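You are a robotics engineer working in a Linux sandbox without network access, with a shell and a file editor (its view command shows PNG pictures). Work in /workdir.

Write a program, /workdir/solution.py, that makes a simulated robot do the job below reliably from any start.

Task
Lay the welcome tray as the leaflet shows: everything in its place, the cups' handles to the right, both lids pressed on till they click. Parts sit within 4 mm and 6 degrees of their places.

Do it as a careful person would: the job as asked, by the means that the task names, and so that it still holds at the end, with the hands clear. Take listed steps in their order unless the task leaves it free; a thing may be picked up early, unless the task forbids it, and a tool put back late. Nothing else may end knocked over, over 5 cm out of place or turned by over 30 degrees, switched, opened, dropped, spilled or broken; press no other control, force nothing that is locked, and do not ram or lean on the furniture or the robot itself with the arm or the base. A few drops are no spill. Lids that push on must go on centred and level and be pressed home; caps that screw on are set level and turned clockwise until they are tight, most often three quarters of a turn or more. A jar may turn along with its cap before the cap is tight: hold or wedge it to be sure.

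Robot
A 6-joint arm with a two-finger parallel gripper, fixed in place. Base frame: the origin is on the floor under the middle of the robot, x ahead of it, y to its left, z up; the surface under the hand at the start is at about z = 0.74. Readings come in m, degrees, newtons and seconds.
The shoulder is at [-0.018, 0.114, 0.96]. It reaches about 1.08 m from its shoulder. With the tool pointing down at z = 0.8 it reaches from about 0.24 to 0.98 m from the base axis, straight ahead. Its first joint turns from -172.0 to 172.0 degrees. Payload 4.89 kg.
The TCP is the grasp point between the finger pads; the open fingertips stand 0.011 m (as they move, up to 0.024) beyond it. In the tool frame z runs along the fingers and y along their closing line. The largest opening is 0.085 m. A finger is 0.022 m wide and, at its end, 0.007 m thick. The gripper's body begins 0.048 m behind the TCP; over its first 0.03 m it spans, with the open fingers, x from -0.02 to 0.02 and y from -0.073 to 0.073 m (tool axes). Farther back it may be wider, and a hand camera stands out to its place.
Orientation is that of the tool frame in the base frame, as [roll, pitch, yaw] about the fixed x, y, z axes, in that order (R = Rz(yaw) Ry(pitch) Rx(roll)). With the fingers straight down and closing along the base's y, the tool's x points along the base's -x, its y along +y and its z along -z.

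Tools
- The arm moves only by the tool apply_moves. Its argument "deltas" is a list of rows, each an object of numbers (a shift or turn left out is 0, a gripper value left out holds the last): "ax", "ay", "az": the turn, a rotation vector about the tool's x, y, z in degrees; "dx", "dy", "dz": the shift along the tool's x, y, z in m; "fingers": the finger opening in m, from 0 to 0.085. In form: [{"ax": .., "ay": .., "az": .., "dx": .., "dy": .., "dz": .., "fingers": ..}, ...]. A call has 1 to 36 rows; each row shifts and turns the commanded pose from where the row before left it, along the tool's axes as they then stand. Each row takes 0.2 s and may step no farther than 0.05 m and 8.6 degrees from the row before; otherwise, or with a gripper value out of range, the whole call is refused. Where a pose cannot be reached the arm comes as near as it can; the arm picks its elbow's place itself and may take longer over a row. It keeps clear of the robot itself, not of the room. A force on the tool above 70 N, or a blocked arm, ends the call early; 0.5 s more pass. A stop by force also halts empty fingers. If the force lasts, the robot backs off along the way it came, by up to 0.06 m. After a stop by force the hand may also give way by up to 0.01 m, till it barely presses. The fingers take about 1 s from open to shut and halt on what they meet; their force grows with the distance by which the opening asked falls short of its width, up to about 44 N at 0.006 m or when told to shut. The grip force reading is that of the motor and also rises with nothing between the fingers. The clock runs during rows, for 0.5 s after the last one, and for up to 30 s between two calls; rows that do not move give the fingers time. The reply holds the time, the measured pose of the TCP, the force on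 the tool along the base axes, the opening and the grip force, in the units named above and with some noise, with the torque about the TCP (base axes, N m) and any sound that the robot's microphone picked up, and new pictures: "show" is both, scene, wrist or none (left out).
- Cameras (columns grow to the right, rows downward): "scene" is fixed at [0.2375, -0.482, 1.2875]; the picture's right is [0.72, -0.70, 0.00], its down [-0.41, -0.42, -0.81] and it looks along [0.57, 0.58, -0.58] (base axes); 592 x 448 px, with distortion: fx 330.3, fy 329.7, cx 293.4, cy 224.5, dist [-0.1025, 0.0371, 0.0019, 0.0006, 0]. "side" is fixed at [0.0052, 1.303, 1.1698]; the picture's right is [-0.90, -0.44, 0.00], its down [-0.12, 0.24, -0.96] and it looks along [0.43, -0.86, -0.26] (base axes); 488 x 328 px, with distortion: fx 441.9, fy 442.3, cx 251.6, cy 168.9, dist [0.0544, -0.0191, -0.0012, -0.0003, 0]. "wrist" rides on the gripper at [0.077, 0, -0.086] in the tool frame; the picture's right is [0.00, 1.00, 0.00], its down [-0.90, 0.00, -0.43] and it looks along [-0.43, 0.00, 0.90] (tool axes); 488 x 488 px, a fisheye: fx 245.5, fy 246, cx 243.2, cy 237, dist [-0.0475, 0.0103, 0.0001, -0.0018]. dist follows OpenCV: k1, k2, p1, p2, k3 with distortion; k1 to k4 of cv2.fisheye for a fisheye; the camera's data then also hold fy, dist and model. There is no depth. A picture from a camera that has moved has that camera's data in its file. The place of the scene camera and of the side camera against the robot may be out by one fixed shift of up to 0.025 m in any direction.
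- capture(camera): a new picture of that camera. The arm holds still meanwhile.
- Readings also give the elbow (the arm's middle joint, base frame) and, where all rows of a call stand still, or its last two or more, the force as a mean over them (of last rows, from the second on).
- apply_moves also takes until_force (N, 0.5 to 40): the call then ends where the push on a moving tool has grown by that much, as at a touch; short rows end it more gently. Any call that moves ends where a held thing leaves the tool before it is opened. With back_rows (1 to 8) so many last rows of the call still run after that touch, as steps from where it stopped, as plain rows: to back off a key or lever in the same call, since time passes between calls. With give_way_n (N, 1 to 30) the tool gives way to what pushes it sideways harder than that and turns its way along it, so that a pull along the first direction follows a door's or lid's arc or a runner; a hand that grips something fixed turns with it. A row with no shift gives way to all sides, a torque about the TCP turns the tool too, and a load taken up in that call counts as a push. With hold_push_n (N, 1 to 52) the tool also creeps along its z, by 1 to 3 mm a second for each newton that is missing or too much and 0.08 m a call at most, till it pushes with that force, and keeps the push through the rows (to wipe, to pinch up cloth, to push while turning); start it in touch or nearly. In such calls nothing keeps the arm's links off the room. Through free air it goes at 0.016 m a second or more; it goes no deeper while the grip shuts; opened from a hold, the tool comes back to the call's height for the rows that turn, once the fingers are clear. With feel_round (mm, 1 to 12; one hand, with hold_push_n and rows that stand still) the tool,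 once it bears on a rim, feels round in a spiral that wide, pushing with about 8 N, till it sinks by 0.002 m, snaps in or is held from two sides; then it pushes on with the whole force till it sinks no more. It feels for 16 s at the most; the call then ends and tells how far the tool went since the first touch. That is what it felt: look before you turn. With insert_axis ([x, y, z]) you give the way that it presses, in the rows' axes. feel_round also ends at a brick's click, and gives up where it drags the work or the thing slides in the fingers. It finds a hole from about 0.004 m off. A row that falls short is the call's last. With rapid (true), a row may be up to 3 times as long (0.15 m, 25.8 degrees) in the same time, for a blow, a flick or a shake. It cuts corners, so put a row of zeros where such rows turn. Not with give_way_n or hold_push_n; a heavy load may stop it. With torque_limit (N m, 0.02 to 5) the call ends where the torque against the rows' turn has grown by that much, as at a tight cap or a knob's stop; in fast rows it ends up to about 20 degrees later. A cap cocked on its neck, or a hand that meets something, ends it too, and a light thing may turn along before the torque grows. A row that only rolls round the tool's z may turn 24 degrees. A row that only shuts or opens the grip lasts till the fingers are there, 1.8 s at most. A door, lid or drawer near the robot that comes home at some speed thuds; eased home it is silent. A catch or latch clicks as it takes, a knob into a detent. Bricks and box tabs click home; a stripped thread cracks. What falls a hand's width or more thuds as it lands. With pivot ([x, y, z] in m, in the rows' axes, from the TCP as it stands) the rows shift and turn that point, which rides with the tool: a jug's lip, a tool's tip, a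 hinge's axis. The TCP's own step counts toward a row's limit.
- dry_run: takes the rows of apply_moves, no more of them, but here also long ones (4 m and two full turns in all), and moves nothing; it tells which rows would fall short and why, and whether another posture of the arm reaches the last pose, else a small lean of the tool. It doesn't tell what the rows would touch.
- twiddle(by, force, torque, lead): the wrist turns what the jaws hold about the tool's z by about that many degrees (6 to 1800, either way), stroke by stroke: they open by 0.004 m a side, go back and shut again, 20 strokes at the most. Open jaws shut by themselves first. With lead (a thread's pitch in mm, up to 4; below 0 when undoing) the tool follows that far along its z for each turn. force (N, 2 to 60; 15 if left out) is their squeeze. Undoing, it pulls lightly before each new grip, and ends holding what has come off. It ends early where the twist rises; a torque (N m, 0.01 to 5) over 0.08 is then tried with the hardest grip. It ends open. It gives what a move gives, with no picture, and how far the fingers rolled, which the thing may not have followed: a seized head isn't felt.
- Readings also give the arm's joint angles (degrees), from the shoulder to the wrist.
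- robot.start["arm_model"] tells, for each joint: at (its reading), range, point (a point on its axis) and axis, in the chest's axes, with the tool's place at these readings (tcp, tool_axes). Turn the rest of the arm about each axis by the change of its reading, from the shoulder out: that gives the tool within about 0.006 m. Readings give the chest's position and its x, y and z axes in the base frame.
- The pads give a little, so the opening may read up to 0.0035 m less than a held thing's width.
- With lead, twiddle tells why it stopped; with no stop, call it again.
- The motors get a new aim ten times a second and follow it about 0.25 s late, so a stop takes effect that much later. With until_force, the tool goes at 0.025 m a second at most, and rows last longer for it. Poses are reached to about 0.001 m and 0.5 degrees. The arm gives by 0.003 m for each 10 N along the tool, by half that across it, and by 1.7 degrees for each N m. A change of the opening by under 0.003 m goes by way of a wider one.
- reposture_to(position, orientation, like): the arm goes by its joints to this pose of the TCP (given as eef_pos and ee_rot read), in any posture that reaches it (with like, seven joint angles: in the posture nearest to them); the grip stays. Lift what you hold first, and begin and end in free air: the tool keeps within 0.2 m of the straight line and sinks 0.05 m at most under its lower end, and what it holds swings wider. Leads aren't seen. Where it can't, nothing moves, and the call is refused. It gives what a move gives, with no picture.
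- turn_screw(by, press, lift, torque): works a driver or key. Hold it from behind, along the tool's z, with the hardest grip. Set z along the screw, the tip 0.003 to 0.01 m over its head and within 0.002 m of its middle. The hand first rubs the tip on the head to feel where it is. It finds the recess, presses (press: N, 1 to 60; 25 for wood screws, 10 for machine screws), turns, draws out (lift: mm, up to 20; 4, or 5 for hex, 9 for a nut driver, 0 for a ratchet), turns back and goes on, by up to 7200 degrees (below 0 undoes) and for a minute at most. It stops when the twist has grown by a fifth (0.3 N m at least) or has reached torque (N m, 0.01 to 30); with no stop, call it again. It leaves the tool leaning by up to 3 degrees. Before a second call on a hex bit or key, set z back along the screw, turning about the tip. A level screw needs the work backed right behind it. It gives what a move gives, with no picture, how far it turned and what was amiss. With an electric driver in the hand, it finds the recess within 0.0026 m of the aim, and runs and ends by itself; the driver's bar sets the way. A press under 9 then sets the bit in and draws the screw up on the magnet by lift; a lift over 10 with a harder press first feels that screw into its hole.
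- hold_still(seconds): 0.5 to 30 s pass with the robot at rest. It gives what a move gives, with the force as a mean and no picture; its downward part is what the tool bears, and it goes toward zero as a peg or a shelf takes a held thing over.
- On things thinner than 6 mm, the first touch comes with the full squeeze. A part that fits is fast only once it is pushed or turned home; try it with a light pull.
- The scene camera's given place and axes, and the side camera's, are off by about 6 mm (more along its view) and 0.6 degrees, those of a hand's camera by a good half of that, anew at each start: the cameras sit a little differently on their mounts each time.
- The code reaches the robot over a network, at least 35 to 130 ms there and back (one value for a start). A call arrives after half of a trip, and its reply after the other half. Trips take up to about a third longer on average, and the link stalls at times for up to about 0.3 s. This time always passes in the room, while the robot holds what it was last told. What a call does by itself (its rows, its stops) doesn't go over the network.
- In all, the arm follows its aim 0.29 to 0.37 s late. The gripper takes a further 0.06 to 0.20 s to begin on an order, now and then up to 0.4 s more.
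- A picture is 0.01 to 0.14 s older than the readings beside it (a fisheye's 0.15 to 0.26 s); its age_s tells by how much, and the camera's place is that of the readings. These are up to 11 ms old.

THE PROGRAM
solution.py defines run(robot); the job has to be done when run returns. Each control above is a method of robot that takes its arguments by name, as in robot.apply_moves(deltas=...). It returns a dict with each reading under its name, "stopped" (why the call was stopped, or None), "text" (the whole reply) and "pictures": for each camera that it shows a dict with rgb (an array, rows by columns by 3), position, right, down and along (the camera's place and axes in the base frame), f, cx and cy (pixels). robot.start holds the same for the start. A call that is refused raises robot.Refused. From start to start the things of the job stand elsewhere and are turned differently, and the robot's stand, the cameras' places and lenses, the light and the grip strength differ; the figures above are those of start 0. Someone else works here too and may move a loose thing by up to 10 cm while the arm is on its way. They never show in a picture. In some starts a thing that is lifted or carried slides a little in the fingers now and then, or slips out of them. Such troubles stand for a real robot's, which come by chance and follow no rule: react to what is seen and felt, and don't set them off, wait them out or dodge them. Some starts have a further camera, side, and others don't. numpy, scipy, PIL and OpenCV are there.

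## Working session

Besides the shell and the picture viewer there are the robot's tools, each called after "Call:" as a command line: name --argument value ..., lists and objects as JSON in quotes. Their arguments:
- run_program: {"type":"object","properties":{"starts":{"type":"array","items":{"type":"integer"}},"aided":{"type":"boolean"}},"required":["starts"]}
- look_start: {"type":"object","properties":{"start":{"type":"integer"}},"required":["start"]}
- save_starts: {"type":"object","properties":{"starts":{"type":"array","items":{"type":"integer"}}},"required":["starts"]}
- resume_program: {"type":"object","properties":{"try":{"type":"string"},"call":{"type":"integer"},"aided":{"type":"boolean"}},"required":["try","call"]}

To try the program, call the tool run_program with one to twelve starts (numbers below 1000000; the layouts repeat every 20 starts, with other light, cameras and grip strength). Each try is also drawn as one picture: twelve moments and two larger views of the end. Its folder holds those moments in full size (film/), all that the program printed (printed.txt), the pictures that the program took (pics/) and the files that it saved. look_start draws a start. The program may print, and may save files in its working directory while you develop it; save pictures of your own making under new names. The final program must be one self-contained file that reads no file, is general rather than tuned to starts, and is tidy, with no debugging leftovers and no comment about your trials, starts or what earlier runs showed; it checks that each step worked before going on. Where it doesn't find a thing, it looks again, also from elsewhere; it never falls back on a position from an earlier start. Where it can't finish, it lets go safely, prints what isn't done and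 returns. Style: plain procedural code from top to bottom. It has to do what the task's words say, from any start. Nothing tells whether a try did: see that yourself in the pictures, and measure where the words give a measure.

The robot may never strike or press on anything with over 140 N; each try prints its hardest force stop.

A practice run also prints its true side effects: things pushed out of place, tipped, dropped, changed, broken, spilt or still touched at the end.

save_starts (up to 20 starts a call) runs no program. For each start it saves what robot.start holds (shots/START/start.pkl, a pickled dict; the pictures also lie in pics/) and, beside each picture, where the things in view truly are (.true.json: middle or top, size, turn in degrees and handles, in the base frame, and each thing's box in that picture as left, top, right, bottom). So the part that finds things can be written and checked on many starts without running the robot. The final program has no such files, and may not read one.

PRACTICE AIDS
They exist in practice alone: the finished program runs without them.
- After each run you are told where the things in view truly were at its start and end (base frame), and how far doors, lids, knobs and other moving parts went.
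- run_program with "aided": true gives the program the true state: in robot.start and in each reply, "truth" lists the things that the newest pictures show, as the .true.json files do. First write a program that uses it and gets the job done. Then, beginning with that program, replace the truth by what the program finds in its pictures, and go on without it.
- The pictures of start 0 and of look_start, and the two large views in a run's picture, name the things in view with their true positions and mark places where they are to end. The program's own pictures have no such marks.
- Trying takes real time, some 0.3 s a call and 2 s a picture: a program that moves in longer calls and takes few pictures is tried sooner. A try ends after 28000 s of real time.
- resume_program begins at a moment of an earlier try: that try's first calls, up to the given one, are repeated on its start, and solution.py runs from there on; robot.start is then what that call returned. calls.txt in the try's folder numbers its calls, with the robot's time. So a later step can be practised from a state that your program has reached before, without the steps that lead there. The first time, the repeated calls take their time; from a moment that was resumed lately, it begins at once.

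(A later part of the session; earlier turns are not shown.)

```bash
cd /workdir && cat src/a_head.py src/b_models.py
```

```text
"""Lay the welcome tray as the leaflet shows.

Lengths are in m and angles in degrees. A pose is a 4 x 4 matrix in the base frame.
Every thing has its origin in the middle of its foot, with z up through it.
"""
import cv2
import numpy as np
from scipy.spatial.transform import Rotation

TABLE = 0.74
X, Y, Z = np.eye(3)
DOWN = np.diag([-1.0, 1.0, -1.0, 1.0])


# ---------------------------------------------------------------- poses

def shift(x=0.0, y=0.0, z=0.0):
    pose = np.eye(4)
    pose[:3, 3] = x, y, z
    return pose


def turn(axis, degrees):
    pose = np.eye(4)
    pose[:3, :3] = cv2.Rodrigues(np.radians(degrees) * np.asarray(axis, float))[0]
    return pose


def inverse(pose):
    back = np.eye(4)
    back[:3, :3] = pose[:3, :3].T
    back[:3, 3] = -pose[:3, 3] @ pose[:3, :3]
    return back


def apply(pose, points):
    return np.asarray(points) @ pose[:3, :3].T + pose[:3, 3]


def from_twist(twist):
    """The pose for three shifts and a rotation vector in radians."""
    return shift(*twist[:3]) @ turn(twist[3:], np.degrees(1.0))


def to_twist(pose):
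    return np.r_[pose[:3, 3], Rotation.from_matrix(pose[:3, :3]).as_rotvec()]


def unit(vectors):
    return vectors / (np.linalg.norm(vectors, axis=-1, keepdims=True) + 1e-12)


def angle_between(a, b):
    return np.degrees(np.arctan2(np.linalg.norm(np.cross(a, b)), np.dot(a, b)))


def tilt_of(pose, upright=Z):
    return angle_between(pose[:3, 2], upright)


def heading(vector):
    return np.degrees(np.arctan2(vector[1], vector[0]))


def wrap(degrees):
    return (degrees + 180.0) % 360.0 - 180.0


# ---------------------------------------------------------------- shapes of the things
#
# solids: boxes and drums, for hiding and for clearance.
# edges:  rows of point, direction, weight, "shows in hue only", side from which it shows.
# skin:   points on the surface, by colour.
# mark:   colour, middle and size of the patch by which the thing is first spotted.
# period: the turn after which it looks the same again, 0 for a round thing.
# rods:   both ends and the radii of round pieces, whose outline depends on the view.
# hides:  the solids that hide its own edges.
# holds:  the grasps, each with a cost, the tool's pose on the thing and the width there.
# falls:  the turns in which it may come to rest after a fall.
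# rights: the tilt from which it rights itself when it is let go.

ALL_ROUND = range(0, 360, 15)
LEANS = np.arange(-180, 180, 7.5)


def fingertip(opening):
    """How far the fingertips stand beyond the TCP."""
    return np.interp(opening, [0, 0.02, 0.04, 0.06, 0.075, 0.085], [0.0239, 0.0241, 0.0227, 0.0188, 0.0146, 0.0112])


def hold(point, bite, width, spins, cost=0.0, least_lean=0, most_lean=180):
    """Grasps whose fingertips reach past the point by the bite, turned and leaning all ways."""
    tip = shift(z=bite - fingertip(width))
    return [dict(cost=cost, grasp=shift(*point) @ turn(Z, spin) @ DOWN @ turn(Y, lean) @ tip, width=width, probe=False)
            for spin in spins for lean in LEANS if least_lean <= abs(lean) <= most_lean]


def pinch(corner, width, cost, most_lean=70, probe=False):
    """Grasps on a low thing: the pads shut along the pose's x, with their lowest corners at its origin.

    With probe, the fingertips first feel for what the thing lies on.
    """
    return [dict(cost=cost, width=width, probe=probe, grasp=corner @ turn(Z, spin) @ DOWN @ turn(Y, lean)
                 @ shift(0.011 * np.sign(lean), 0, -fingertip(width)))
            for spin in (90, 270) for lean in LEANS if abs(lean) <= most_lean]


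def box(x, y, foot, top, half_x, half_y):
    return False, shift(x, y, (foot + top) / 2), np.array([half_x, half_y, (top - foot) / 2])


def drum(foot, top, radius):
    return True, shift(z=(foot + top) / 2), np.array([radius, radius, (top - foot) / 2])


def edge(points, directions, weight=1.0, hue=False, side=0.0):
    rows = np.zeros((len(points), 11))
    rows[:, :3], rows[:, 3:6], rows[:, 6], rows[:, 7], rows[:, 8:] = points, unit(directions), weight, hue, side
    return rows


def line(a, b, step=0.003, **marks):
    a, b = np.array(a, float), np.array(b, float)
    count = max(1, int(np.linalg.norm(b - a) / step))
    return edge(a + (np.arange(count)[:, None] + 1) / (count + 1) * (b - a), b - a, **marks)


def ring(x, y, z, radius, step=0.003, facing=0, stretch=1.0, side=0.0, **marks):
    angles = np.linspace(0, 2 * np.pi, 4 * int(np.pi * radius / step / 2 + 1), endpoint=False)
    out = np.c_[np.cos(angles), np.sin(angles), 0 * angles]
    scale = [1, stretch, 1]
    return edge(radius * out * scale + [x, y, z], np.cross(Z, out) * scale, side=side + facing * out, **marks)


def foot_ring(radius, from_above=0.25):
    """The foot's edge, which is clear from below but in shadow from above."""
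    below = ring(0, 0, 0, radius, side=-Z)
    return np.vstack([below, ring(0, 0, 0, radius, side=Z, weight=from_above)]) if from_above else below


def frame(x, y, z, half_x, half_y, facing=0, side=0.0, **marks):
    sides = []
    for out in (X, Y, -X, -Y):
        middle = [x, y, z] + out * [half_x, half_y, 0]
        along = np.cross(Z, out) * [half_x, half_y, 0]
        sides.append(line(middle - along, middle + along, side=side + facing * out, **marks))
    return np.vstack(sides)


def block(x, y, foot, top, half_x, half_y, **marks):
    posts = [line([x + i * half_x, y + j * half_y, foot], [x + i * half_x, y + j * half_y, top], **marks)
             for i in (-1, 1) for j in (-1, 1)]
    return np.vstack([frame(x, y, top, half_x, half_y, **marks), frame(x, y, foot, half_x, half_y, **marks)] + posts)


def coat(solid, step=0.008):
    """Points all over a solid."""
    is_round, pose, half = solid
    spans = [np.linspace(-1, 1, 2 * int(h / step + 1) + 1)[1::2] * h for h in half]
    points = []
    for axis in (2,) if is_round else (0, 1, 2):
        faces = list(spans)
        faces[axis] = [-half[axis], half[axis]]
        points.append(np.stack(np.meshgrid(*faces), -1).reshape(-1, 3))
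    if is_round:
        points = [points[0][np.hypot(points[0][:, 0], points[0][:, 1]) < 0.9 * half[0]]]
        points += [ring(0, 0, z, half[0], step)[:, :3] for z in spans[2]]
    return apply(pose, np.vstack(points))


def dots(*edges):
    return np.vstack(edges)[:, :3]


def moved_edges(pose, edges):
    return np.c_[apply(pose, edges[:, :3]), edges[:, 3:6] @ pose[:3, :3].T, edges[:, 6:8], edges[:, 8:] @ pose[:3, :3].T]


def tilted(tilts, sides=(0,)):
    """Turns that tip a thing over by the tilts, with its side of that heading up."""
    return [turn(Y, -tilt) @ turn(Z, -side) for tilt in tilts for side in sides]


def shape(solids, edges, skin, mark, period, rods=(), hides=None, holds=(), falls=(), rights=20):
    hull = np.vstack([coat(solid) for solid in solids])
    twins = [turn(Z, angle) for angle in range(0, 360, period or 15)]
    return dict(solids=solids, edges=np.vstack(edges), skin=skin, mark=mark, period=period, rods=rods,
                hides=hides or solids, holds=holds, falls=list(falls), rights=rights,
                hull=hull, size=np.linalg.norm(hull, axis=1).max(), twins=twins)


TABLE_TOP = box(0, 0, 0, TABLE, 2, 2)
FLOOR, MAT = 0.008, 0.017
CANISTER_WELLS = [(0.050, 0.090), (0.135, 0.090)]
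MILK_WELLS = [(-0.135, 0.017), (-0.045, 0.017), (0.045, 0.017), (0.135, 0.017)]
CUP_WELLS = [(-0.135, -0.075), (0.040, -0.075)]
RACK_WELL = (-0.088, 0.090)
SPOON_RESTS = [(-0.040, -0.0673), (0.140, -0.0673)]


def cradle(x, y, seat):
    """The bar and the two posts that hold a spoon's handle."""
    return [box(x, y, 0, seat, 0.0116, 0.003)] + [box(x + dx, y, 0, seat + 0.005, 0.0022, 0.003) for dx in (-0.0094, 0.0094)]


def tray_shape():
    wells = ([(*w, 0.025) for w in CANISTER_WELLS] + [(*w, 0.017) for w in MILK_WELLS]
             + [(*w, 0.0305) for w in CUP_WELLS])
    edges = [frame(0, 0, 0.027, 0.19, 0.135, facing=-1, step=0.008, weight=0.1)]
    for z, facing in ((MAT, 1), (FLOOR, -1)):
        edges += [ring(x, y, z, r, 0.004, facing, hue=True) for x, y, r in wells]
        edges.append(frame(*RACK_WELL, z, 0.08, 0.03, facing, step=0.004, hue=True))
    floors = dots(frame(*RACK_WELL, 0.012, 0.07, 0.02, step=0.02),
                  *[ring(x, y, 0.012, r - 0.009, 0.015) for x, y, r in wells])
    mat = dots(frame(*RACK_WELL, MAT, 0.088, 0.037, step=0.02), frame(0, 0, MAT, 0.177, 0.122, step=0.03),
               *[ring(x, y, MAT, r + 0.008, 0.02) for x, y, r in wells])
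    rim = [box(0, s * 0.132, 0, 0.027, 0.19, 0.003) for s in (-1, 1)]
    rim += [box(s * 0.187, 0, 0, 0.027, 0.003, 0.135) for s in (-1, 1)]
    cradles = []
    for x, y in [(x, y + dy) for x, y in SPOON_RESTS for dy in (0.003, -0.045)]:
        cradles += cradle(x, y, 0.0215)
        edges += [frame(x + dx, y, 0.0265, 0.0022, 0.003, step=0.002) for dx in (-0.0094, 0.0094)]
        edges += [frame(x, y, MAT, 0.0116, 0.003, facing=1), frame(x, y, 0.0215, 0.0072, 0.003)]
    return shape([box(0, 0, 0, MAT, 0.19, 0.135)] + rim + cradles, edges, dict(mat=mat, walnut=floors),
                 ("mat", MAT * Z, 0.07), 360, hides=rim + cradles)


def leaflet_shape():
    board = shift(z=0.134) @ turn(X, 60)
    edges = [frame(0, 0, 0, 0.21, 0.1485, step=0.012), frame(0.125, -0.104, 0, 0.048, 0.035, step=0.005)]
    dark = dots(frame(0.125, -0.104, 0, 0.044, 0.031, step=0.01), frame(-0.025, -0.1, 0, 0.04, 0.01, step=0.01))
    paper = dots(frame(0, 0, 0, 0.205, 0.143, step=0.03), frame(0.125, -0.1, 0, 0.06, 0.043, step=0.02))
    tent = False, board @ shift(z=-0.06), np.array([0.21, 0.1485, 0.06])
    return shape([tent], [moved_edges(board, np.vstack(edges))], dict(mat=apply(board, dark), white=apply(board, paper)),
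                 ("mat", apply(board, [0.125, -0.104, 0]), 0.02), 360)


def rack_shape():
    walls = [box(0, s * 0.026, 0, 0.036, 0.079, 0.003) for s in (-1, 1)]
    walls += [box(s * 0.076, 0, 0, 0.036, 0.003, 0.029) for s in (-1, 1)]
    inner = frame(0, 0, 0.036, 0.073, 0.023)
    edges = [block(0, 0, 0, 0.036, 0.079, 0.029), inner[np.abs(np.abs(inner[:, 0]) - 0.025) > 0.003]]
    for x, y in [(x, y) for x in (-0.025, 0.025) for y in (-0.0245, 0.0245)]:
        notch = frame(x, y, 0.036, 0.0027, 0.0015, step=0.001)
        edges.append(notch[np.abs(notch[:, 1]) > 0.0231])
    skin = dots(frame(0, 0, 0.036, 0.0765, 0.0272, step=0.004), *[frame(0, 0, z, 0.079, 0.029, step=0.012) for z in (0.012, 0.026)])
    holds = [hold((x, 0, 0.03), 0.008, 0.058, (0, 180), 35 * abs(x)) for x in (0, -0.015, 0.015, -0.03, 0.03)]
    holds += [hold((0, y, 0.027), 0.01, 0.006, (0, 180), 1.5, most_lean=45) for y in (-0.026, 0.026)]
    return shape(walls + [box(0, 0, 0, 0.004, 0.079, 0.029)], edges, dict(wood=skin), ("wood", 0.025 * Z, 0.025), 180,
                 holds=sum(holds, []), falls=tilted([25], [90]) + tilted([12]))


def divider_shape():
    body = box(0, 0, 0, 0.054, 0.002, 0.025)
    edges = [line([x, -0.021, z], [x, 0.021, z]) for x in (-0.002, 0.002) for z in (0, 0.054)]
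    edges += [line([x, y, 0.004], [x, y, 0.05]) for x in (-0.002, 0.002) for y in (-0.025, 0.025)]
    corners = [(np.array([-0.002, y, z]), np.array([0.002, y, z]), 0.004) for y in (-0.021, 0.021) for z in (0.004, 0.05)]
    cross = [box(0, 0, 0.004, 0.05, 0.002, 0.025), box(0, 0, 0, 0.054, 0.002, 0.021)]
    holds = hold((0, 0, 0.046), 0.008, 0.004, (90, 270), most_lean=70)
    for face in (turn(Y, 90) @ shift(z=-0.0008), turn(Y, -90) @ shift(z=-0.0008)):
        holds += pinch(shift(z=0.049) @ face @ turn(Z, 90), 0.05, 1, probe=True)
        holds += pinch(shift(z=0.027) @ face @ turn(Z, 90), 0.05, 1, 15, probe=True)
        holds += pinch(shift(z=0.027) @ face, 0.054, 1, 15, probe=True)
    flip = shift(z=0.054) @ turn(X, 180)
    holds += [dict(one, grasp=flip @ one["grasp"]) for one in holds]
    falls = tilted((18, 36, 54, 72, 90), (0, 90)) + [turn(Y, -tilt) @ turn(X, 90) for tilt in (25, 50, 72)]
    divider = shape([body], edges, dict(brown=coat(body)), ("brown", 0.035 * Z, 0.008), 180, corners, cross,
                    holds, falls, 2)
    return dict(divider, twins=divider["twins"] + [flip @ twin for twin in divider["twins"]])


def pack_shape(colour):
    carton = box(0, 0, 0.0003, 0.0717, 0.0206, 0.0206)
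    leaf = np.array([(8, 39.5), (-2, 35.7), (-8.3, 30.7), (-10.2, 24.5), (-8, 19.2), (-2, 20.2), (3.5, 25), (6, 32), (8, 39.5)])
    plain = [(x, z) for x in (-14, 14) for z in (4, 20, 24, 32, 40)] + [(-4, 43), (0, 43), (4, 43), (0, 4), (0, 15), (0, 69)]
    leaf, plain = (np.insert(points, 1, -20.6, axis=1) / 1000 for points in (leaf, np.array(plain, float)))
    sides = [turn(Z, angle) for angle in range(0, 360, 90)]
    edges = [block(0, 0, 0.0003, 0.0717, 0.0206, 0.0206)]
    edges += [moved_edges(side, line(a, b, side=-Y)) for side in sides for a, b in zip(leaf, leaf[1:])]
    skin = np.vstack([apply(side, plain) for side in sides] + [dots(frame(0, 0, z, 0.014, 0.014, step=0.007)) for z in (0, 0.072)])
    holds = hold((0, 0, 0.056), 0.014, 0.042, range(0, 360, 90))
    holds += hold((0, 0, 0.036), 0.012, 0.042, range(0, 360, 90), 0.3, least_lean=30)
    holds += [dict(one, grasp=shift(z=0.036) @ turn(X, 90) @ one["grasp"]) for one in hold((0, 0, 0), 0.004, 0.072, (0, 180), 2)]
    return shape([box(0, 0, 0, 0.072, 0.021, 0.021)], edges, {colour: skin}, (colour, 0.05 * Z, 0.012), 90, [],
                 [carton], holds, tilted((25, 55, 90, 120, 180)))


def canister_shape(colour):
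    body = drum(0, 0.06, 0.024)
    edges = [ring(0, 0, 0.06, 0.0238), ring(0, 0, 0.06, 0.0206), foot_ring(0.0235)]
    holds = hold((0, 0, 0.042), 0.014, 0.048, ALL_ROUND) + hold((0, 0, 0.03), 0.012, 0.048, ALL_ROUND, -0.3, 30)
    return shape([body], edges, {colour: coat(body, 0.01)}, (colour, 0.045 * Z, 0.012), 0,
                 [(0.003 * Z, 0.058 * Z, 0.024)], holds=holds, falls=tilted((25, 55, 90, 120, 180)), rights=25)


def lid_shape():
    solids = [drum(0, 0.008, 0.0205), drum(0.008, 0.0135, 0.0245), drum(0.0135, 0.026, 0.0075)]
    edges = [ring(0, 0, 0.0135, 0.0245, facing=-1), ring(0, 0, 0.008, 0.0245, facing=1),
             ring(0, 0, 0.026, 0.0075, 0.002), foot_ring(0.0205, 0)]
    holds = hold((0, 0, 0.022), 0.006, 0.016, ALL_ROUND, most_lean=60)
    holds += hold((0, 0, 0.011), 0.005, 0.049, ALL_ROUND, 2, least_lean=30)
    return shape(solids, edges, dict(wood=coat(solids[1])), ("wood", 0.014 * Z, 0.012), 0,
                 [(0.015 * Z, 0.025 * Z, 0.0078)], holds=holds, falls=tilted((25, 55, 90, 145, 180)), rights=50)


def milk_shape():
    solids = [drum(0, 0.012, 0.0152), drum(0.012, 0.027, 0.0164), drum(0.027, 0.028, 0.0184)]
    edges = [ring(0, 0, 0.028, 0.0184, 0.002), ring(0, 0, 0.028, 0.0142, 0.002), foot_ring(0.0152)]
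    white = np.vstack([coat(drum(0, 0.027, 0.0162)), dots(ring(0, 0, 0.028, 0.011))])
    holds = hold((0, 0, 0.0265), 0.0135, 0.0368, ALL_ROUND) + hold((0, 0, 0.0265), 0.008, 0.0368, ALL_ROUND, 0.3)
    holds += hold((0, 0, 0.013), 0.004, 0.033, ALL_ROUND, 0.3, least_lean=90)
    return shape(solids, edges, dict(white=white, blue=dots(ring(0, 0, 0.028, 0.0163))), ("blue", 0.028 * Z, 0.014), 0,
                 [(0.001 * Z, 0.025 * Z, 0.0152, 0.0171)], holds=holds, falls=tilted((25, 55, 84, 150, 180)), rights=30)


def cup_shape():
    body, handle = drum(0, 0.072, 0.0297), box(0.0425, 0, 0.02, 0.063, 0.014, 0.004)
    bow = np.array([(31, 0, 59.5), (43, 0, 59.3), (49.5, 0, 55), (52, 0, 48), (52, 0, 35), (47.5, 0, 27), (31, 0, 23.5)]) / 1000
    edges = [ring(0, 0, 0.072, 0.0297), ring(0, 0, 0.072, 0.027), foot_ring(0.028)]
    wall = dots(*[ring(0, 0, z, 0.0297, 0.012) for z in (0.012, 0.036, 0.06)], ring(0, 0, 0.072, 0.0283, 0.012),
                *[line(a, b, 0.002) for a, b in zip(bow, bow[1:])])
    rods = [(0.008 * Z, 0.07 * Z, 0.0297)] + [(a, b, 0.0037) for a, b in zip(bow, bow[1:])]
    holds = hold((0, 0, 0.054), 0.014, 0.059, ALL_ROUND) + hold((0, 0, 0.034), 0.01, 0.059, ALL_ROUND, -0.3, 30)
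    falls = tilted([90], range(-120, 121, 40)) + tilted([25], range(0, 360, 90)) + tilted([180])
    return shape([body, handle], edges, dict(teal=wall, glaze=dots(ring(0, 0, 0.072, 0.018, 0.01))),
                 ("teal", 0.04 * Z, 0.018), 360, rods, [body], holds, falls, 25)


def spoon_shape():
    handle, bowl = box(0, -0.0225, 0, 0.009, 0.006, 0.0345), box(0, 0.04, 0.001, 0.007, 0.011, 0.017)
    edges = [ring(0, 0.0398, 0.007, 0.0117, stretch=1.4, weight=0.5)]
    for z, out in ((0.0087, Z), (0.0003, -Z)):
        edges += [frame(0, -0.0225, z, 0.0057, 0.0342, facing=-1), frame(0, -0.0225, z, 0.0057, 0.0342, side=-out)]
    wood = [frame(0, -0.0225, z, 0.003, 0.031, step=0.006) for z in (0, 0.009)]
    wood += [line([x, -0.054, 0.0045], [x, 0.009, 0.0045], 0.006) for x in (-0.006, 0.006)]
    skin = dict(wood=dots(*wood), steel=dots(ring(0, 0.04, 0.007, 0.007, stretch=1.4)))
    holds = [hold((0, y, 0.005), bite, 0.012, (90, 270), cost + 60 * abs(y + 0.021), most_lean=30)
             for bite, cost in ((0.005, 0), (0.003, 0.9), (0.0005, 3)) for y in (-0.021, -0.026, -0.016)]
    holds += [pinch(shift(0, y, 0.0045) @ turn(Y, roll) @ shift(z=-0.003), 0.009 if roll % 180 else 0.012, cost)
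              for roll in range(0, 360, 90) for y, cost in ((-0.021, 1.5), (-0.046, 2.5), (0.0, 2.5))]
    falls = tilted((35, 90, 145), (0, 180)) + tilted([180]) + tilted((12, 168), (90, 270))
    return shape([handle, bowl], edges, skin, ("wood", np.array([0, -0.0225, 0.009]), 0.008), 360, [], [handle],
                 sum(holds, []), falls, 70)


def stand_shape(plate, solids, part, slots, period):
    """A stand is found together with the two parts in its slots."""
    half = plate[2]
    edges = [block(0, 0, 0, 2 * half[2], half[0], half[1])] + [moved_edges(slot, part["edges"]) for slot in slots]
    skin = {colour: np.vstack([apply(slot, points) for slot in slots]) for colour, points in part["skin"].items()}
    skin["wood"] = np.vstack([coat(plate, 0.012), skin.get("wood", np.zeros((0, 3)))])
    hides = [plate] + [(False, slot @ pose, size) for slot in slots for _, pose, size in part["hides"]]
    return dict(shape(solids, edges, skin, ("wood", 2 * half[2] * Z, 0.02), period, hides=hides), slots=slots)


def divider_stand_shape(divider):
    solids = [box(0, 0, 0, 0.004, 0.045, 0.032), box(0, 0, 0, 0.016, 0.0213, 0.032)]
    for side in (-1, 1):
        solids += [box(side * 0.036, 0, 0, 0.016, 0.009, 0.032), box(0, side * 0.029, 0, 0.016, 0.045, 0.003)]
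    slots = [shift(x, 0, 0.004) for x in (-0.024, 0.024)]
    return stand_shape(box(0, 0, 0, 0.016, 0.045, 0.032), solids, divider, slots, 180)


def spoon_stand_shape(spoon):
    plate = box(0, 0, 0, 0.004, 0.0355, 0.0335)
    cradles = [solid for x in (-0.022, 0.022) for y in (-0.024, 0.024) for solid in cradle(x, y, 0.01)]
    return stand_shape(plate, [plate] + cradles, spoon, [shift(x, 0.021, 0.01) for x in (-0.022, 0.022)], 360)


SHAPES = {"tray": tray_shape(), "leaflet": leaflet_shape(), "rack": rack_shape(), "divider": divider_shape(),
          "red pack": pack_shape("red"), "green pack": pack_shape("green"), "yellow pack": pack_shape("yellow"),
          "coffee canister": canister_shape("coffee"), "sugar canister": canister_shape("white"),
          "lid": lid_shape(), "milk": milk_shape(), "cup": cup_shape(), "spoon": spoon_shape()}
SHAPES["divider stand"] = divider_stand_shape(SHAPES["divider"])
SHAPES["spoon stand"] = spoon_stand_shape(SHAPES["spoon"])


def new_thing(kind, pose, lost=False):
    """base: what it has been put on. home: where it last rested. failed: grasps that did not work."""
    return dict(kind=kind, shape=SHAPES[kind], pose=pose, home=pose, base=None, lost=lost, searches=0, failed=[])


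def nearest_twin(thing, pose):
    """Of the poses in which the thing looks just as it does, the one that is turned most like the given one."""
    twins = [thing["pose"] @ twin for twin in thing["shape"]["twins"]]
    return max(twins, key=lambda twin: (twin * pose)[:3, :3].sum())


def solids_of(things, key="solids"):
    return [(is_round, thing["pose"] @ pose, half) for thing in things
            for is_round, pose, half in thing["shape"][key]]


def distance_to(solids, points):
    """How far each point is from the nearest of the solids; below 0 inside."""
    nearest = np.ones(len(points))
    for is_round, pose, half in solids:
        gaps = np.abs((points - pose[:3, 3]) @ pose[:3, :3])
        gaps = np.c_[np.hypot(gaps[:, 0], gaps[:, 1]), gaps[:, 2]] - half[1:] if is_round else gaps - half
        nearest = np.minimum(nearest, np.linalg.norm(np.maximum(gaps, 0), axis=1) + np.minimum(gaps.max(1), 0))
    return nearest


def hidden(solids, points, eye, margin=-0.0004):
    """Which points lie behind one of the solids, seen from the eye."""
    behind = np.zeros(len(points), bool)
    for is_round, pose, half in solids:
        half = np.maximum(half + margin, 1e-4)
        start = (points - pose[:3, 3]) @ pose[:3, :3]
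        ray = (eye - pose[:3, 3]) @ pose[:3, :3] - start + 1e-9
        a, b = (-half - start) / ray, (half - start) / ray
        enter, leave = np.minimum(a, b).max(1), np.maximum(a, b).min(1)
        if is_round:
            length = (ray[:, :2] ** 2).sum(1)
            closest = -(start[:, :2] * ray[:, :2]).sum(1) / length
            spread = np.sqrt(np.maximum(closest ** 2 - ((start[:, :2] ** 2).sum(1) - half[0] ** 2) / length, 0))
            enter, leave = np.maximum(enter, closest - spread), np.minimum(leave, closest + spread)
        behind |= (leave > np.maximum(enter, 0)) & (enter < 1)
    return behind


# ---------------------------------------------------------------- shape of the hand

CAMERA = shift(0.077, 0, -0.086) @ turn(Y, -25.55) @ turn(Z, 90)


def finger_links(opening):
    """One finger as bars in the tool frame: both ends as (y, z), radius, half width along x."""
    y, z = opening / 2, fingertip(opening)
    knuckle = [np.interp(opening, [0, 0.045, 0.085], values) for values in ([0.056, 0.063, 0.066], [-0.064, -0.08, -0.098])]
    return [((y + 0.0035, z - 0.0035), (y + 0.0035, z - 0.036), 0.0035, 0.011),
            ((y + 0.008, z - 0.013), (y + 0.008, z - 0.04), 0.004, 0.009),
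            ((y + 0.007, z - 0.043), (0.0127, -0.076), 0.007, 0.0195),
            ((y + 0.025, z - 0.049), knuckle, 0.007, 0.0135),
            ((y + 0.009, z - 0.043), (y + 0.025, z - 0.049), 0.007, 0.0135)]


def hand_solids(opening):
    solids = [box(0, 0, -0.1, -0.05, 0.02, 0.024), box(0, 0, -0.1, -0.06, 0.02, 0.036)]
    for side in (-1, 1):
        for a, b, radius, width in finger_links(opening):
            a, b = np.array([0, side * a[0], a[1]]), np.array([0, side * b[0], b[1]])
            pose = shift(*(a + b) / 2) @ turn(X, np.degrees(np.arctan2(a[1] - b[1], b[2] - a[2])))
            solids.append((False, pose, np.array([width, radius, np.linalg.norm(b - a) / 2 + radius])))
    return solids


def hand_balls(opening):
    """The hand as balls in the tool frame: x, y, z, radius. The finger pads come first."""
    balls = []
    for a, b, radius, width in finger_links(opening):
        for y, z in np.linspace(a, b, 6):
            balls += [(x, side * y, z, radius) for side in (-1, 1) for x in np.linspace(radius - width, width - radius, 3)]
    balls += [(x, y, -0.06, 0.012) for x in (-0.009, 0.009) for y in (-0.018, 0, 0.018)]
    balls += [(0, 0, z, 0.042) for z in (-0.11, -0.14, -0.17, -0.2)] + [(0, 0, -0.242, 0.06)]
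    balls += [(-0.04, 0, -0.1, 0.022), (0.055, 0, -0.112, 0.015), (0.082, 0, -0.098, 0.026)]
    return np.array(balls)
```

```bash
cd /workdir && export OMP_NUM_THREADS=1 OPENBLAS_NUM_THREADS=1 && ./build.sh dev.py && ./build.sh dev2.py && (python3 t_det.py "range(20)" > v/det.log 2>&1 &) ; cat src/c_vision.py
```

```text
# ---------------------------------------------------------------- pictures

# Colours against the table's: middle and spread of log(red / green), log(blue / green), log(brightness).
COLOURS = {
    "mat": [((-0.035, 0.115, -1.2), (0.04, 0.05, 0.35))],
    "walnut": [((0.15, -0.02, -1.1), (0.06, 0.09, 0.4))],
    "wood": [((0.18, -0.24, -0.5), (0.045, 0.07, 0.3))],
    "brown": [((0.2, -0.15, -1.05), (0.05, 0.065, 0.35)), ((0.125, 0.0, -0.68), (0.045, 0.045, 0.25))],
    "coffee": [((0.2, -0.14, -1.2), (0.07, 0.08, 0.45)), ((0.07, -0.05, -0.8), (0.025, 0.04, 0.35)),
               ((0.33, -0.22, -1.5), (0.05, 0.07, 0.4))],
    "red": [((0.85, 0.0, -0.8), (0.25, 0.08, 0.4))],
    "green": [((-0.5, -0.34, -0.75), (0.17, 0.1, 0.4))],
    "yellow": [((0.15, -1.1, -0.45), (0.06, 0.25, 0.4))],
    "white": [((-0.015, 0.06, -0.2), (0.025, 0.04, 0.25)), ((-0.04, 0.16, 0.1), (0.04, 0.05, 0.25))],
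    "blue": [((-0.25, 0.44, -0.3), (0.1, 0.12, 0.3)), ((-0.55, 0.66, -0.5), (0.15, 0.12, 0.3)),
             ((-0.2, 0.34, -0.9), (0.09, 0.1, 0.4))],
    "teal": [((-0.35, 0.07, -0.65), (0.14, 0.06, 0.35)), ((-0.75, 0.1, -1.3), (0.2, 0.06, 0.5))],
    "glaze": [((-0.08, 0.08, -0.6), (0.04, 0.04, 0.4))],
    "steel": [((-0.045, 0.09, -0.3), (0.025, 0.04, 0.35))]}


def project(view, points):
    """Pixels of base frame points in the hand's fisheye picture."""
    seen = (points - view["eye"]) @ view["axes"].T
    off = np.hypot(seen[..., 0], seen[..., 1]) + 1e-12
    angle = np.arctan2(off, seen[..., 2])
    k, squared = view["dist"], np.minimum(angle, 1.3) ** 2
    scale = angle * (1 + squared * (k[0] + squared * (k[1] + squared * (k[2] + squared * k[3])))) / off
    return seen[..., :2] * scale[..., None] * view["focal"] + view["centre"]


def pixel_slopes(view, points):
    """Pixels of the points, and their change per m along x, y and z."""
    pixels = project(view, points[:, None] + np.vstack([np.zeros(3), 1e-5 * np.eye(3)]))
    return pixels[:, 0], (pixels[:, 1:] - pixels[:, :1]) / 1e-5


def sample(image, pixels, smooth=cv2.INTER_LINEAR):
    """Values of an image at a two-dimensional array of pixels."""
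    return cv2.remap(image, pixels.astype(np.float32), None, smooth)


def mount_view(view, mount):
    """Place the view's camera, given the error of its mount (a pose in the camera's own axes)."""
    camera = view["given"] @ mount
    view["eye"], view["axes"] = camera[:3, 3], camera[:3, :3].T


def make_view(picture, tool, opening, mount):
    """The hand camera's picture with its place, and a mask of the pixels that the hand leaves free."""
    view = dict(given=tool @ CAMERA, rgb=picture["rgb"].astype(np.float32), dist=picture["dist"], maps={},
                focal=np.array([picture["f"], picture["fy"]]), centre=np.array([picture["cx"], picture["cy"]]))
    mount_view(view, mount)
    height, width = view["rgb"].shape[:2]
    free = np.zeros((height, width), np.uint8)
    cv2.circle(free, (width // 2, height // 2), int(0.47 * min(height, width)), 1, -1)
    for _, pose, half in hand_solids(opening):
        corners = np.stack(np.meshgrid(*[np.linspace(-h, h, 3) for h in half]), -1).reshape(-1, 3)
        outline = cv2.convexHull(np.round(project(view, apply(tool @ pose, corners))).astype(np.int32))
        cv2.fillConvexPoly(free, outline, 0)
    free[int(0.8 * height):] = 0
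    view["free"] = cv2.erode(free, np.ones((3, 3))).astype(np.float32)
    return view


def table_colour(views):
    """The commonest bright colour where the table is."""
    spots = np.stack(np.meshgrid(np.arange(0.45, 0.9, 0.01), np.arange(-0.7, 0.7, 0.01), [TABLE]), -1)[:, :, 0]
    colours = []
    for view in views:
        pixels = project(view, spots)
        colours.append(sample(view["rgb"], pixels)[sample(view["free"], pixels) > 0.99])
    colours = np.vstack(colours)
    colours = colours[colours[:, 1] > np.median(colours[:, 1])]
    warmth = np.log(colours[:, 1] / (colours[:, 2] + 1))
    return np.median(colours[warmth > np.percentile(warmth, 30)], axis=0)


def grain_of(tones):
    """Direction (as a doubled angle) and clearness of the edge at each pixel."""
    level = cv2.GaussianBlur(tones[..., 0], (0, 0), 2.0) + 0.15
    dx, dy = (cv2.Sobel(tones, cv2.CV_32F, *order, scale=1 / 8) / level[..., None] for order in ((1, 0), (0, 1)))
    tensor = np.dstack([(dx * dx - dy * dy).sum(2), 2 * (dx * dy).sum(2), (dx * dx + dy * dy).sum(2)])
    tensor = cv2.GaussianBlur(tensor, (0, 0), 0.7)
    return tensor[..., :2] / (tensor[..., 2:] + 0.025 ** 2)


def doubled(normals):
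    return np.c_[normals[:, 0] ** 2 - normals[:, 1] ** 2, 2 * normals[:, 0] * normals[:, 1]]


def develop(view, table):
    """Add the pictures that the searches work on: colour against the table's, and edges."""
    rgb = view["rgb"] / table.astype(np.float32)
    red, green, blue = cv2.split(cv2.GaussianBlur(rgb, (0, 0), 0.6))
    light = (red + green + blue) / 3
    view["tint"] = np.log(np.dstack([(red + 0.03) / (green + 0.03), (blue + 0.03) / (green + 0.03), light + 0.03]))
    view["tones"] = np.dstack([light, 1.5 * (red - green), 1.5 * (green - blue)])
    view["hue"] = 2 * (red * 1.08 - blue * 0.8)
    view["grain"] = grain_of(view["tones"])
    view["busy"] = np.minimum(1, 4 * cv2.GaussianBlur(np.linalg.norm(view["grain"], axis=2), (0, 0), 6))
    return view


def colour_map(view, colour):
    """How well each pixel fits the colour, from 0 to 1."""
    if colour not in view["maps"]:
        best = 0
        for middle, spread in COLOURS[colour]:
            best = np.maximum(best, 1 / (1 + (((view["tint"] - np.float32(middle)) / np.float32(spread)) ** 2).sum(2) ** 2 / 25))
        view["maps"][colour] = best
    return view["maps"][colour]


# ---------------------------------------------------------------- fitting a shape to its edges

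def outline(thing, eye):
    """The thing's edges that face the eye, in the base frame."""
    local_eye = apply(inverse(thing["pose"]), eye)
    edges = [thing["shape"]["edges"]]
    for a, b, *radii in thing["shape"]["rods"]:
        axis, flare = unit(b - a), (radii[-1] - radii[0]) / np.linalg.norm(b - a)
        along = (local_eye - a) @ axis
        towards = local_eye - a - along * axis
        inside = (radii[0] + flare * along) / np.linalg.norm(towards)
        for side in (-1, 1) if abs(inside) < 0.9 else ():
            out = inside * unit(towards) + side * np.sqrt(1 - inside ** 2) * np.cross(axis, unit(towards))
            edges.append(line(a + radii[0] * out, b + radii[-1] * out))
    edges = np.vstack(edges)
    edges = moved_edges(thing["pose"], edges[((local_eye - edges[:, :3]) * edges[:, 8:]).sum(1) >= 0])
    return edges[~hidden(solids_of([thing], "hides"), edges[:, :3], eye)]


def in_sight(view, points, others):
    if not len(points):
        return np.zeros(0, bool)
    return (sample(view["free"], project(view, points)[None])[0] > 0.99) & ~hidden(others, points, view["eye"], 0.002)


def blockers(thing, things, view):
    """The solids of other things that may stand between the thing and the eye."""
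    others = [other for other in things if other is not thing and not other["lost"]]
    ray = view["eye"] - thing["pose"][:3, 3]
    places = np.reshape([other["pose"][:3, 3] for other in others], (-1, 3)) - thing["pose"][:3, 3]
    gaps = np.linalg.norm(places - np.clip(places @ ray / (ray @ ray), 0, 1)[:, None] * ray, axis=1)
    return solids_of([other for other, gap in zip(others, gaps) if gap < thing["shape"]["size"] + other["shape"]["size"]])


def edges_in_view(thing, view, others, most=1000):
    """Points, marks, pixels, pixel slopes and picture normals of the edges that show."""
    edges = outline(thing, view["eye"])
    edges = edges[in_sight(view, edges[:, :3], others)]
    edges = edges[::len(edges) // most + 1]
    pixels, slopes = pixel_slopes(view, edges[:, :3])
    along = unit(np.einsum("ni,nij->nj", edges[:, 3:6], slopes))
    return edges, pixels, slopes, np.c_[along[:, 1], -along[:, 0]]


def edge_misses(thing, view, others, reach):
    """For each edge point: its place, its pixels across the edge per m, the miss in pixels, a weight."""
    edges, pixels, slopes, normals = edges_in_view(thing, view, others)
    if not len(edges):
        return np.zeros((0, 3)), np.zeros((0, 3)), np.zeros(0), np.zeros(0)
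    steps = np.arange(-reach - 2, reach + 2.01, 0.25)
    strip = pixels[:, None] + steps[:, None] * normals[:, None]
    along = np.c_[-normals[:, 1], normals[:, 0]][:, None]
    tones, hue = (sum(sample(view[key], strip + k * along, cv2.INTER_CUBIC) for k in (-1, 0, 1)) / 3 for key in ("tones", "hue"))
    rise = np.where(edges[:, 7:8] > 0, np.abs(hue[:, 4:] - hue[:, :-4]), np.linalg.norm(tones[:, 4:] - tones[:, :-4], axis=2))
    steps = steps[2:-2]
    strength = rise / (tones[..., 0].mean(1, keepdims=True) + 0.15)
    is_peak = np.zeros(rise.shape, bool)
    is_peak[:, 2:-2] = (rise[:, 2:-2] >= rise[:, 1:-3]) & (rise[:, 2:-2] > rise[:, 3:-1])
    merit = is_peak * sample(view["free"], strip)[:, 2:-2] * strength / (strength + 0.08) * np.exp(-0.5 * (steps / reach) ** 2)
    rows, best = np.arange(len(edges)), np.clip(merit.argmax(1), 2, len(steps) - 3)
    before, peak, after = (rise[rows, best + k] for k in (-2, 0, 2))
    miss = steps[best] + np.clip(0.25 * (after - before) / np.maximum(2 * peak - before - after, 1e-6), -0.4, 0.4)
    clear = (merit.max(1) > 0) * strength[rows, best] ** 2 / (strength[rows, best] ** 2 + 0.04 ** 2)
    return edges[:, :3], np.einsum("nij,nj->ni", slopes, normals), miss, clear * edges[:, 6]


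def twist_rows(points, slopes, pivot):
    """How the misses change with a twist of the points in the pivot's frame."""
    return np.c_[slopes @ pivot[:3, :3], np.cross(points - pivot[:3, 3], slopes) @ pivot[:3, :3]]


def robust_step(rows, misses, weights, spread, so_far, tolerance):
    """The least squares step that heeds misses within the tolerance and the expected spread."""
    step = np.zeros(rows.shape[1])
    for _ in range(6):
        heed = weights / (1 + ((misses - rows @ step) / tolerance) ** 2)
        step = np.linalg.solve((rows.T * heed) @ rows + np.diag(spread ** -2.0), (rows.T * heed) @ misses - so_far / spread ** 2)
    return step


def spread_of(x=0.0, y=0.0, z=0.0, about_x=0.0, about_y=0.0, about_z=0.0):
    return np.maximum(np.r_[x, y, z, np.radians([about_x, about_y, about_z])], 1e-7)


def fit(thing, views, things, spread, pivot=None, reaches=(4, 3, 2, 1.5)):
    """Move the thing onto its edges in the views, within the spread about the pivot."""
    pivot = shift(*thing["pose"][:3, 3]) if pivot is None else pivot
    start, twist = thing["pose"], np.zeros(6)
    others = [blockers(thing, things, view) for view in views]
    for reach in reaches:
        found = [edge_misses(thing, view, near, reach) for view, near in zip(views, others)]
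        points, slopes, misses, weights = (np.concatenate(column) for column in zip(*found))
        twist += robust_step(twist_rows(points, slopes, pivot), misses, weights, spread, twist, reach / 3)
        thing["pose"] = pivot @ from_twist(twist) @ inverse(pivot) @ start


def upright(thing):
    return tilt_of(thing["pose"]) < 8


def fit_on_table(thing, views, things):
    fit(thing, views, things, spread_of(0.02, 0.02, about_z=10 if thing["shape"]["period"] else 0))


def fit_mount(things, views, mount, reaches):
    """Find the error of the camera's mount together with the things' places on the table."""
    spread = np.r_[spread_of(0.01, 0.01, 0.01, 1, 1, 1), np.tile(spread_of(0.02, 0.02, about_z=5), len(things))]
    for reach in reaches:
        pivots, found = [shift(*thing["pose"][:3, 3]) for thing in things], []
        for view in views:
            for index, (thing, pivot) in enumerate(zip(things, pivots), 1):
                points, slopes, misses, weights = edge_misses(thing, view, blockers(thing, things, view), reach)
                rows = np.zeros((len(points), len(spread)))
                rows[:, :6] = -twist_rows(points, slopes, view["given"] @ mount)
                rows[:, 6 * index:6 * index + 6] = twist_rows(points, slopes, pivot)
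                found.append((rows, misses, weights))
        rows, misses, weights = (np.concatenate(column) for column in zip(*found))
        so_far = np.r_[to_twist(mount), np.zeros(6 * len(things))]
        steps = robust_step(rows, misses, weights, spread, so_far, reach / 3).reshape(-1, 6)
        mount = mount @ from_twist(steps[0])
        for thing, pivot, step in zip(things, pivots, steps[1:]):
            thing["pose"] = pivot @ from_twist(step) @ inverse(pivot) @ thing["pose"]
        for view in views:
            mount_view(view, mount)
    return mount
```

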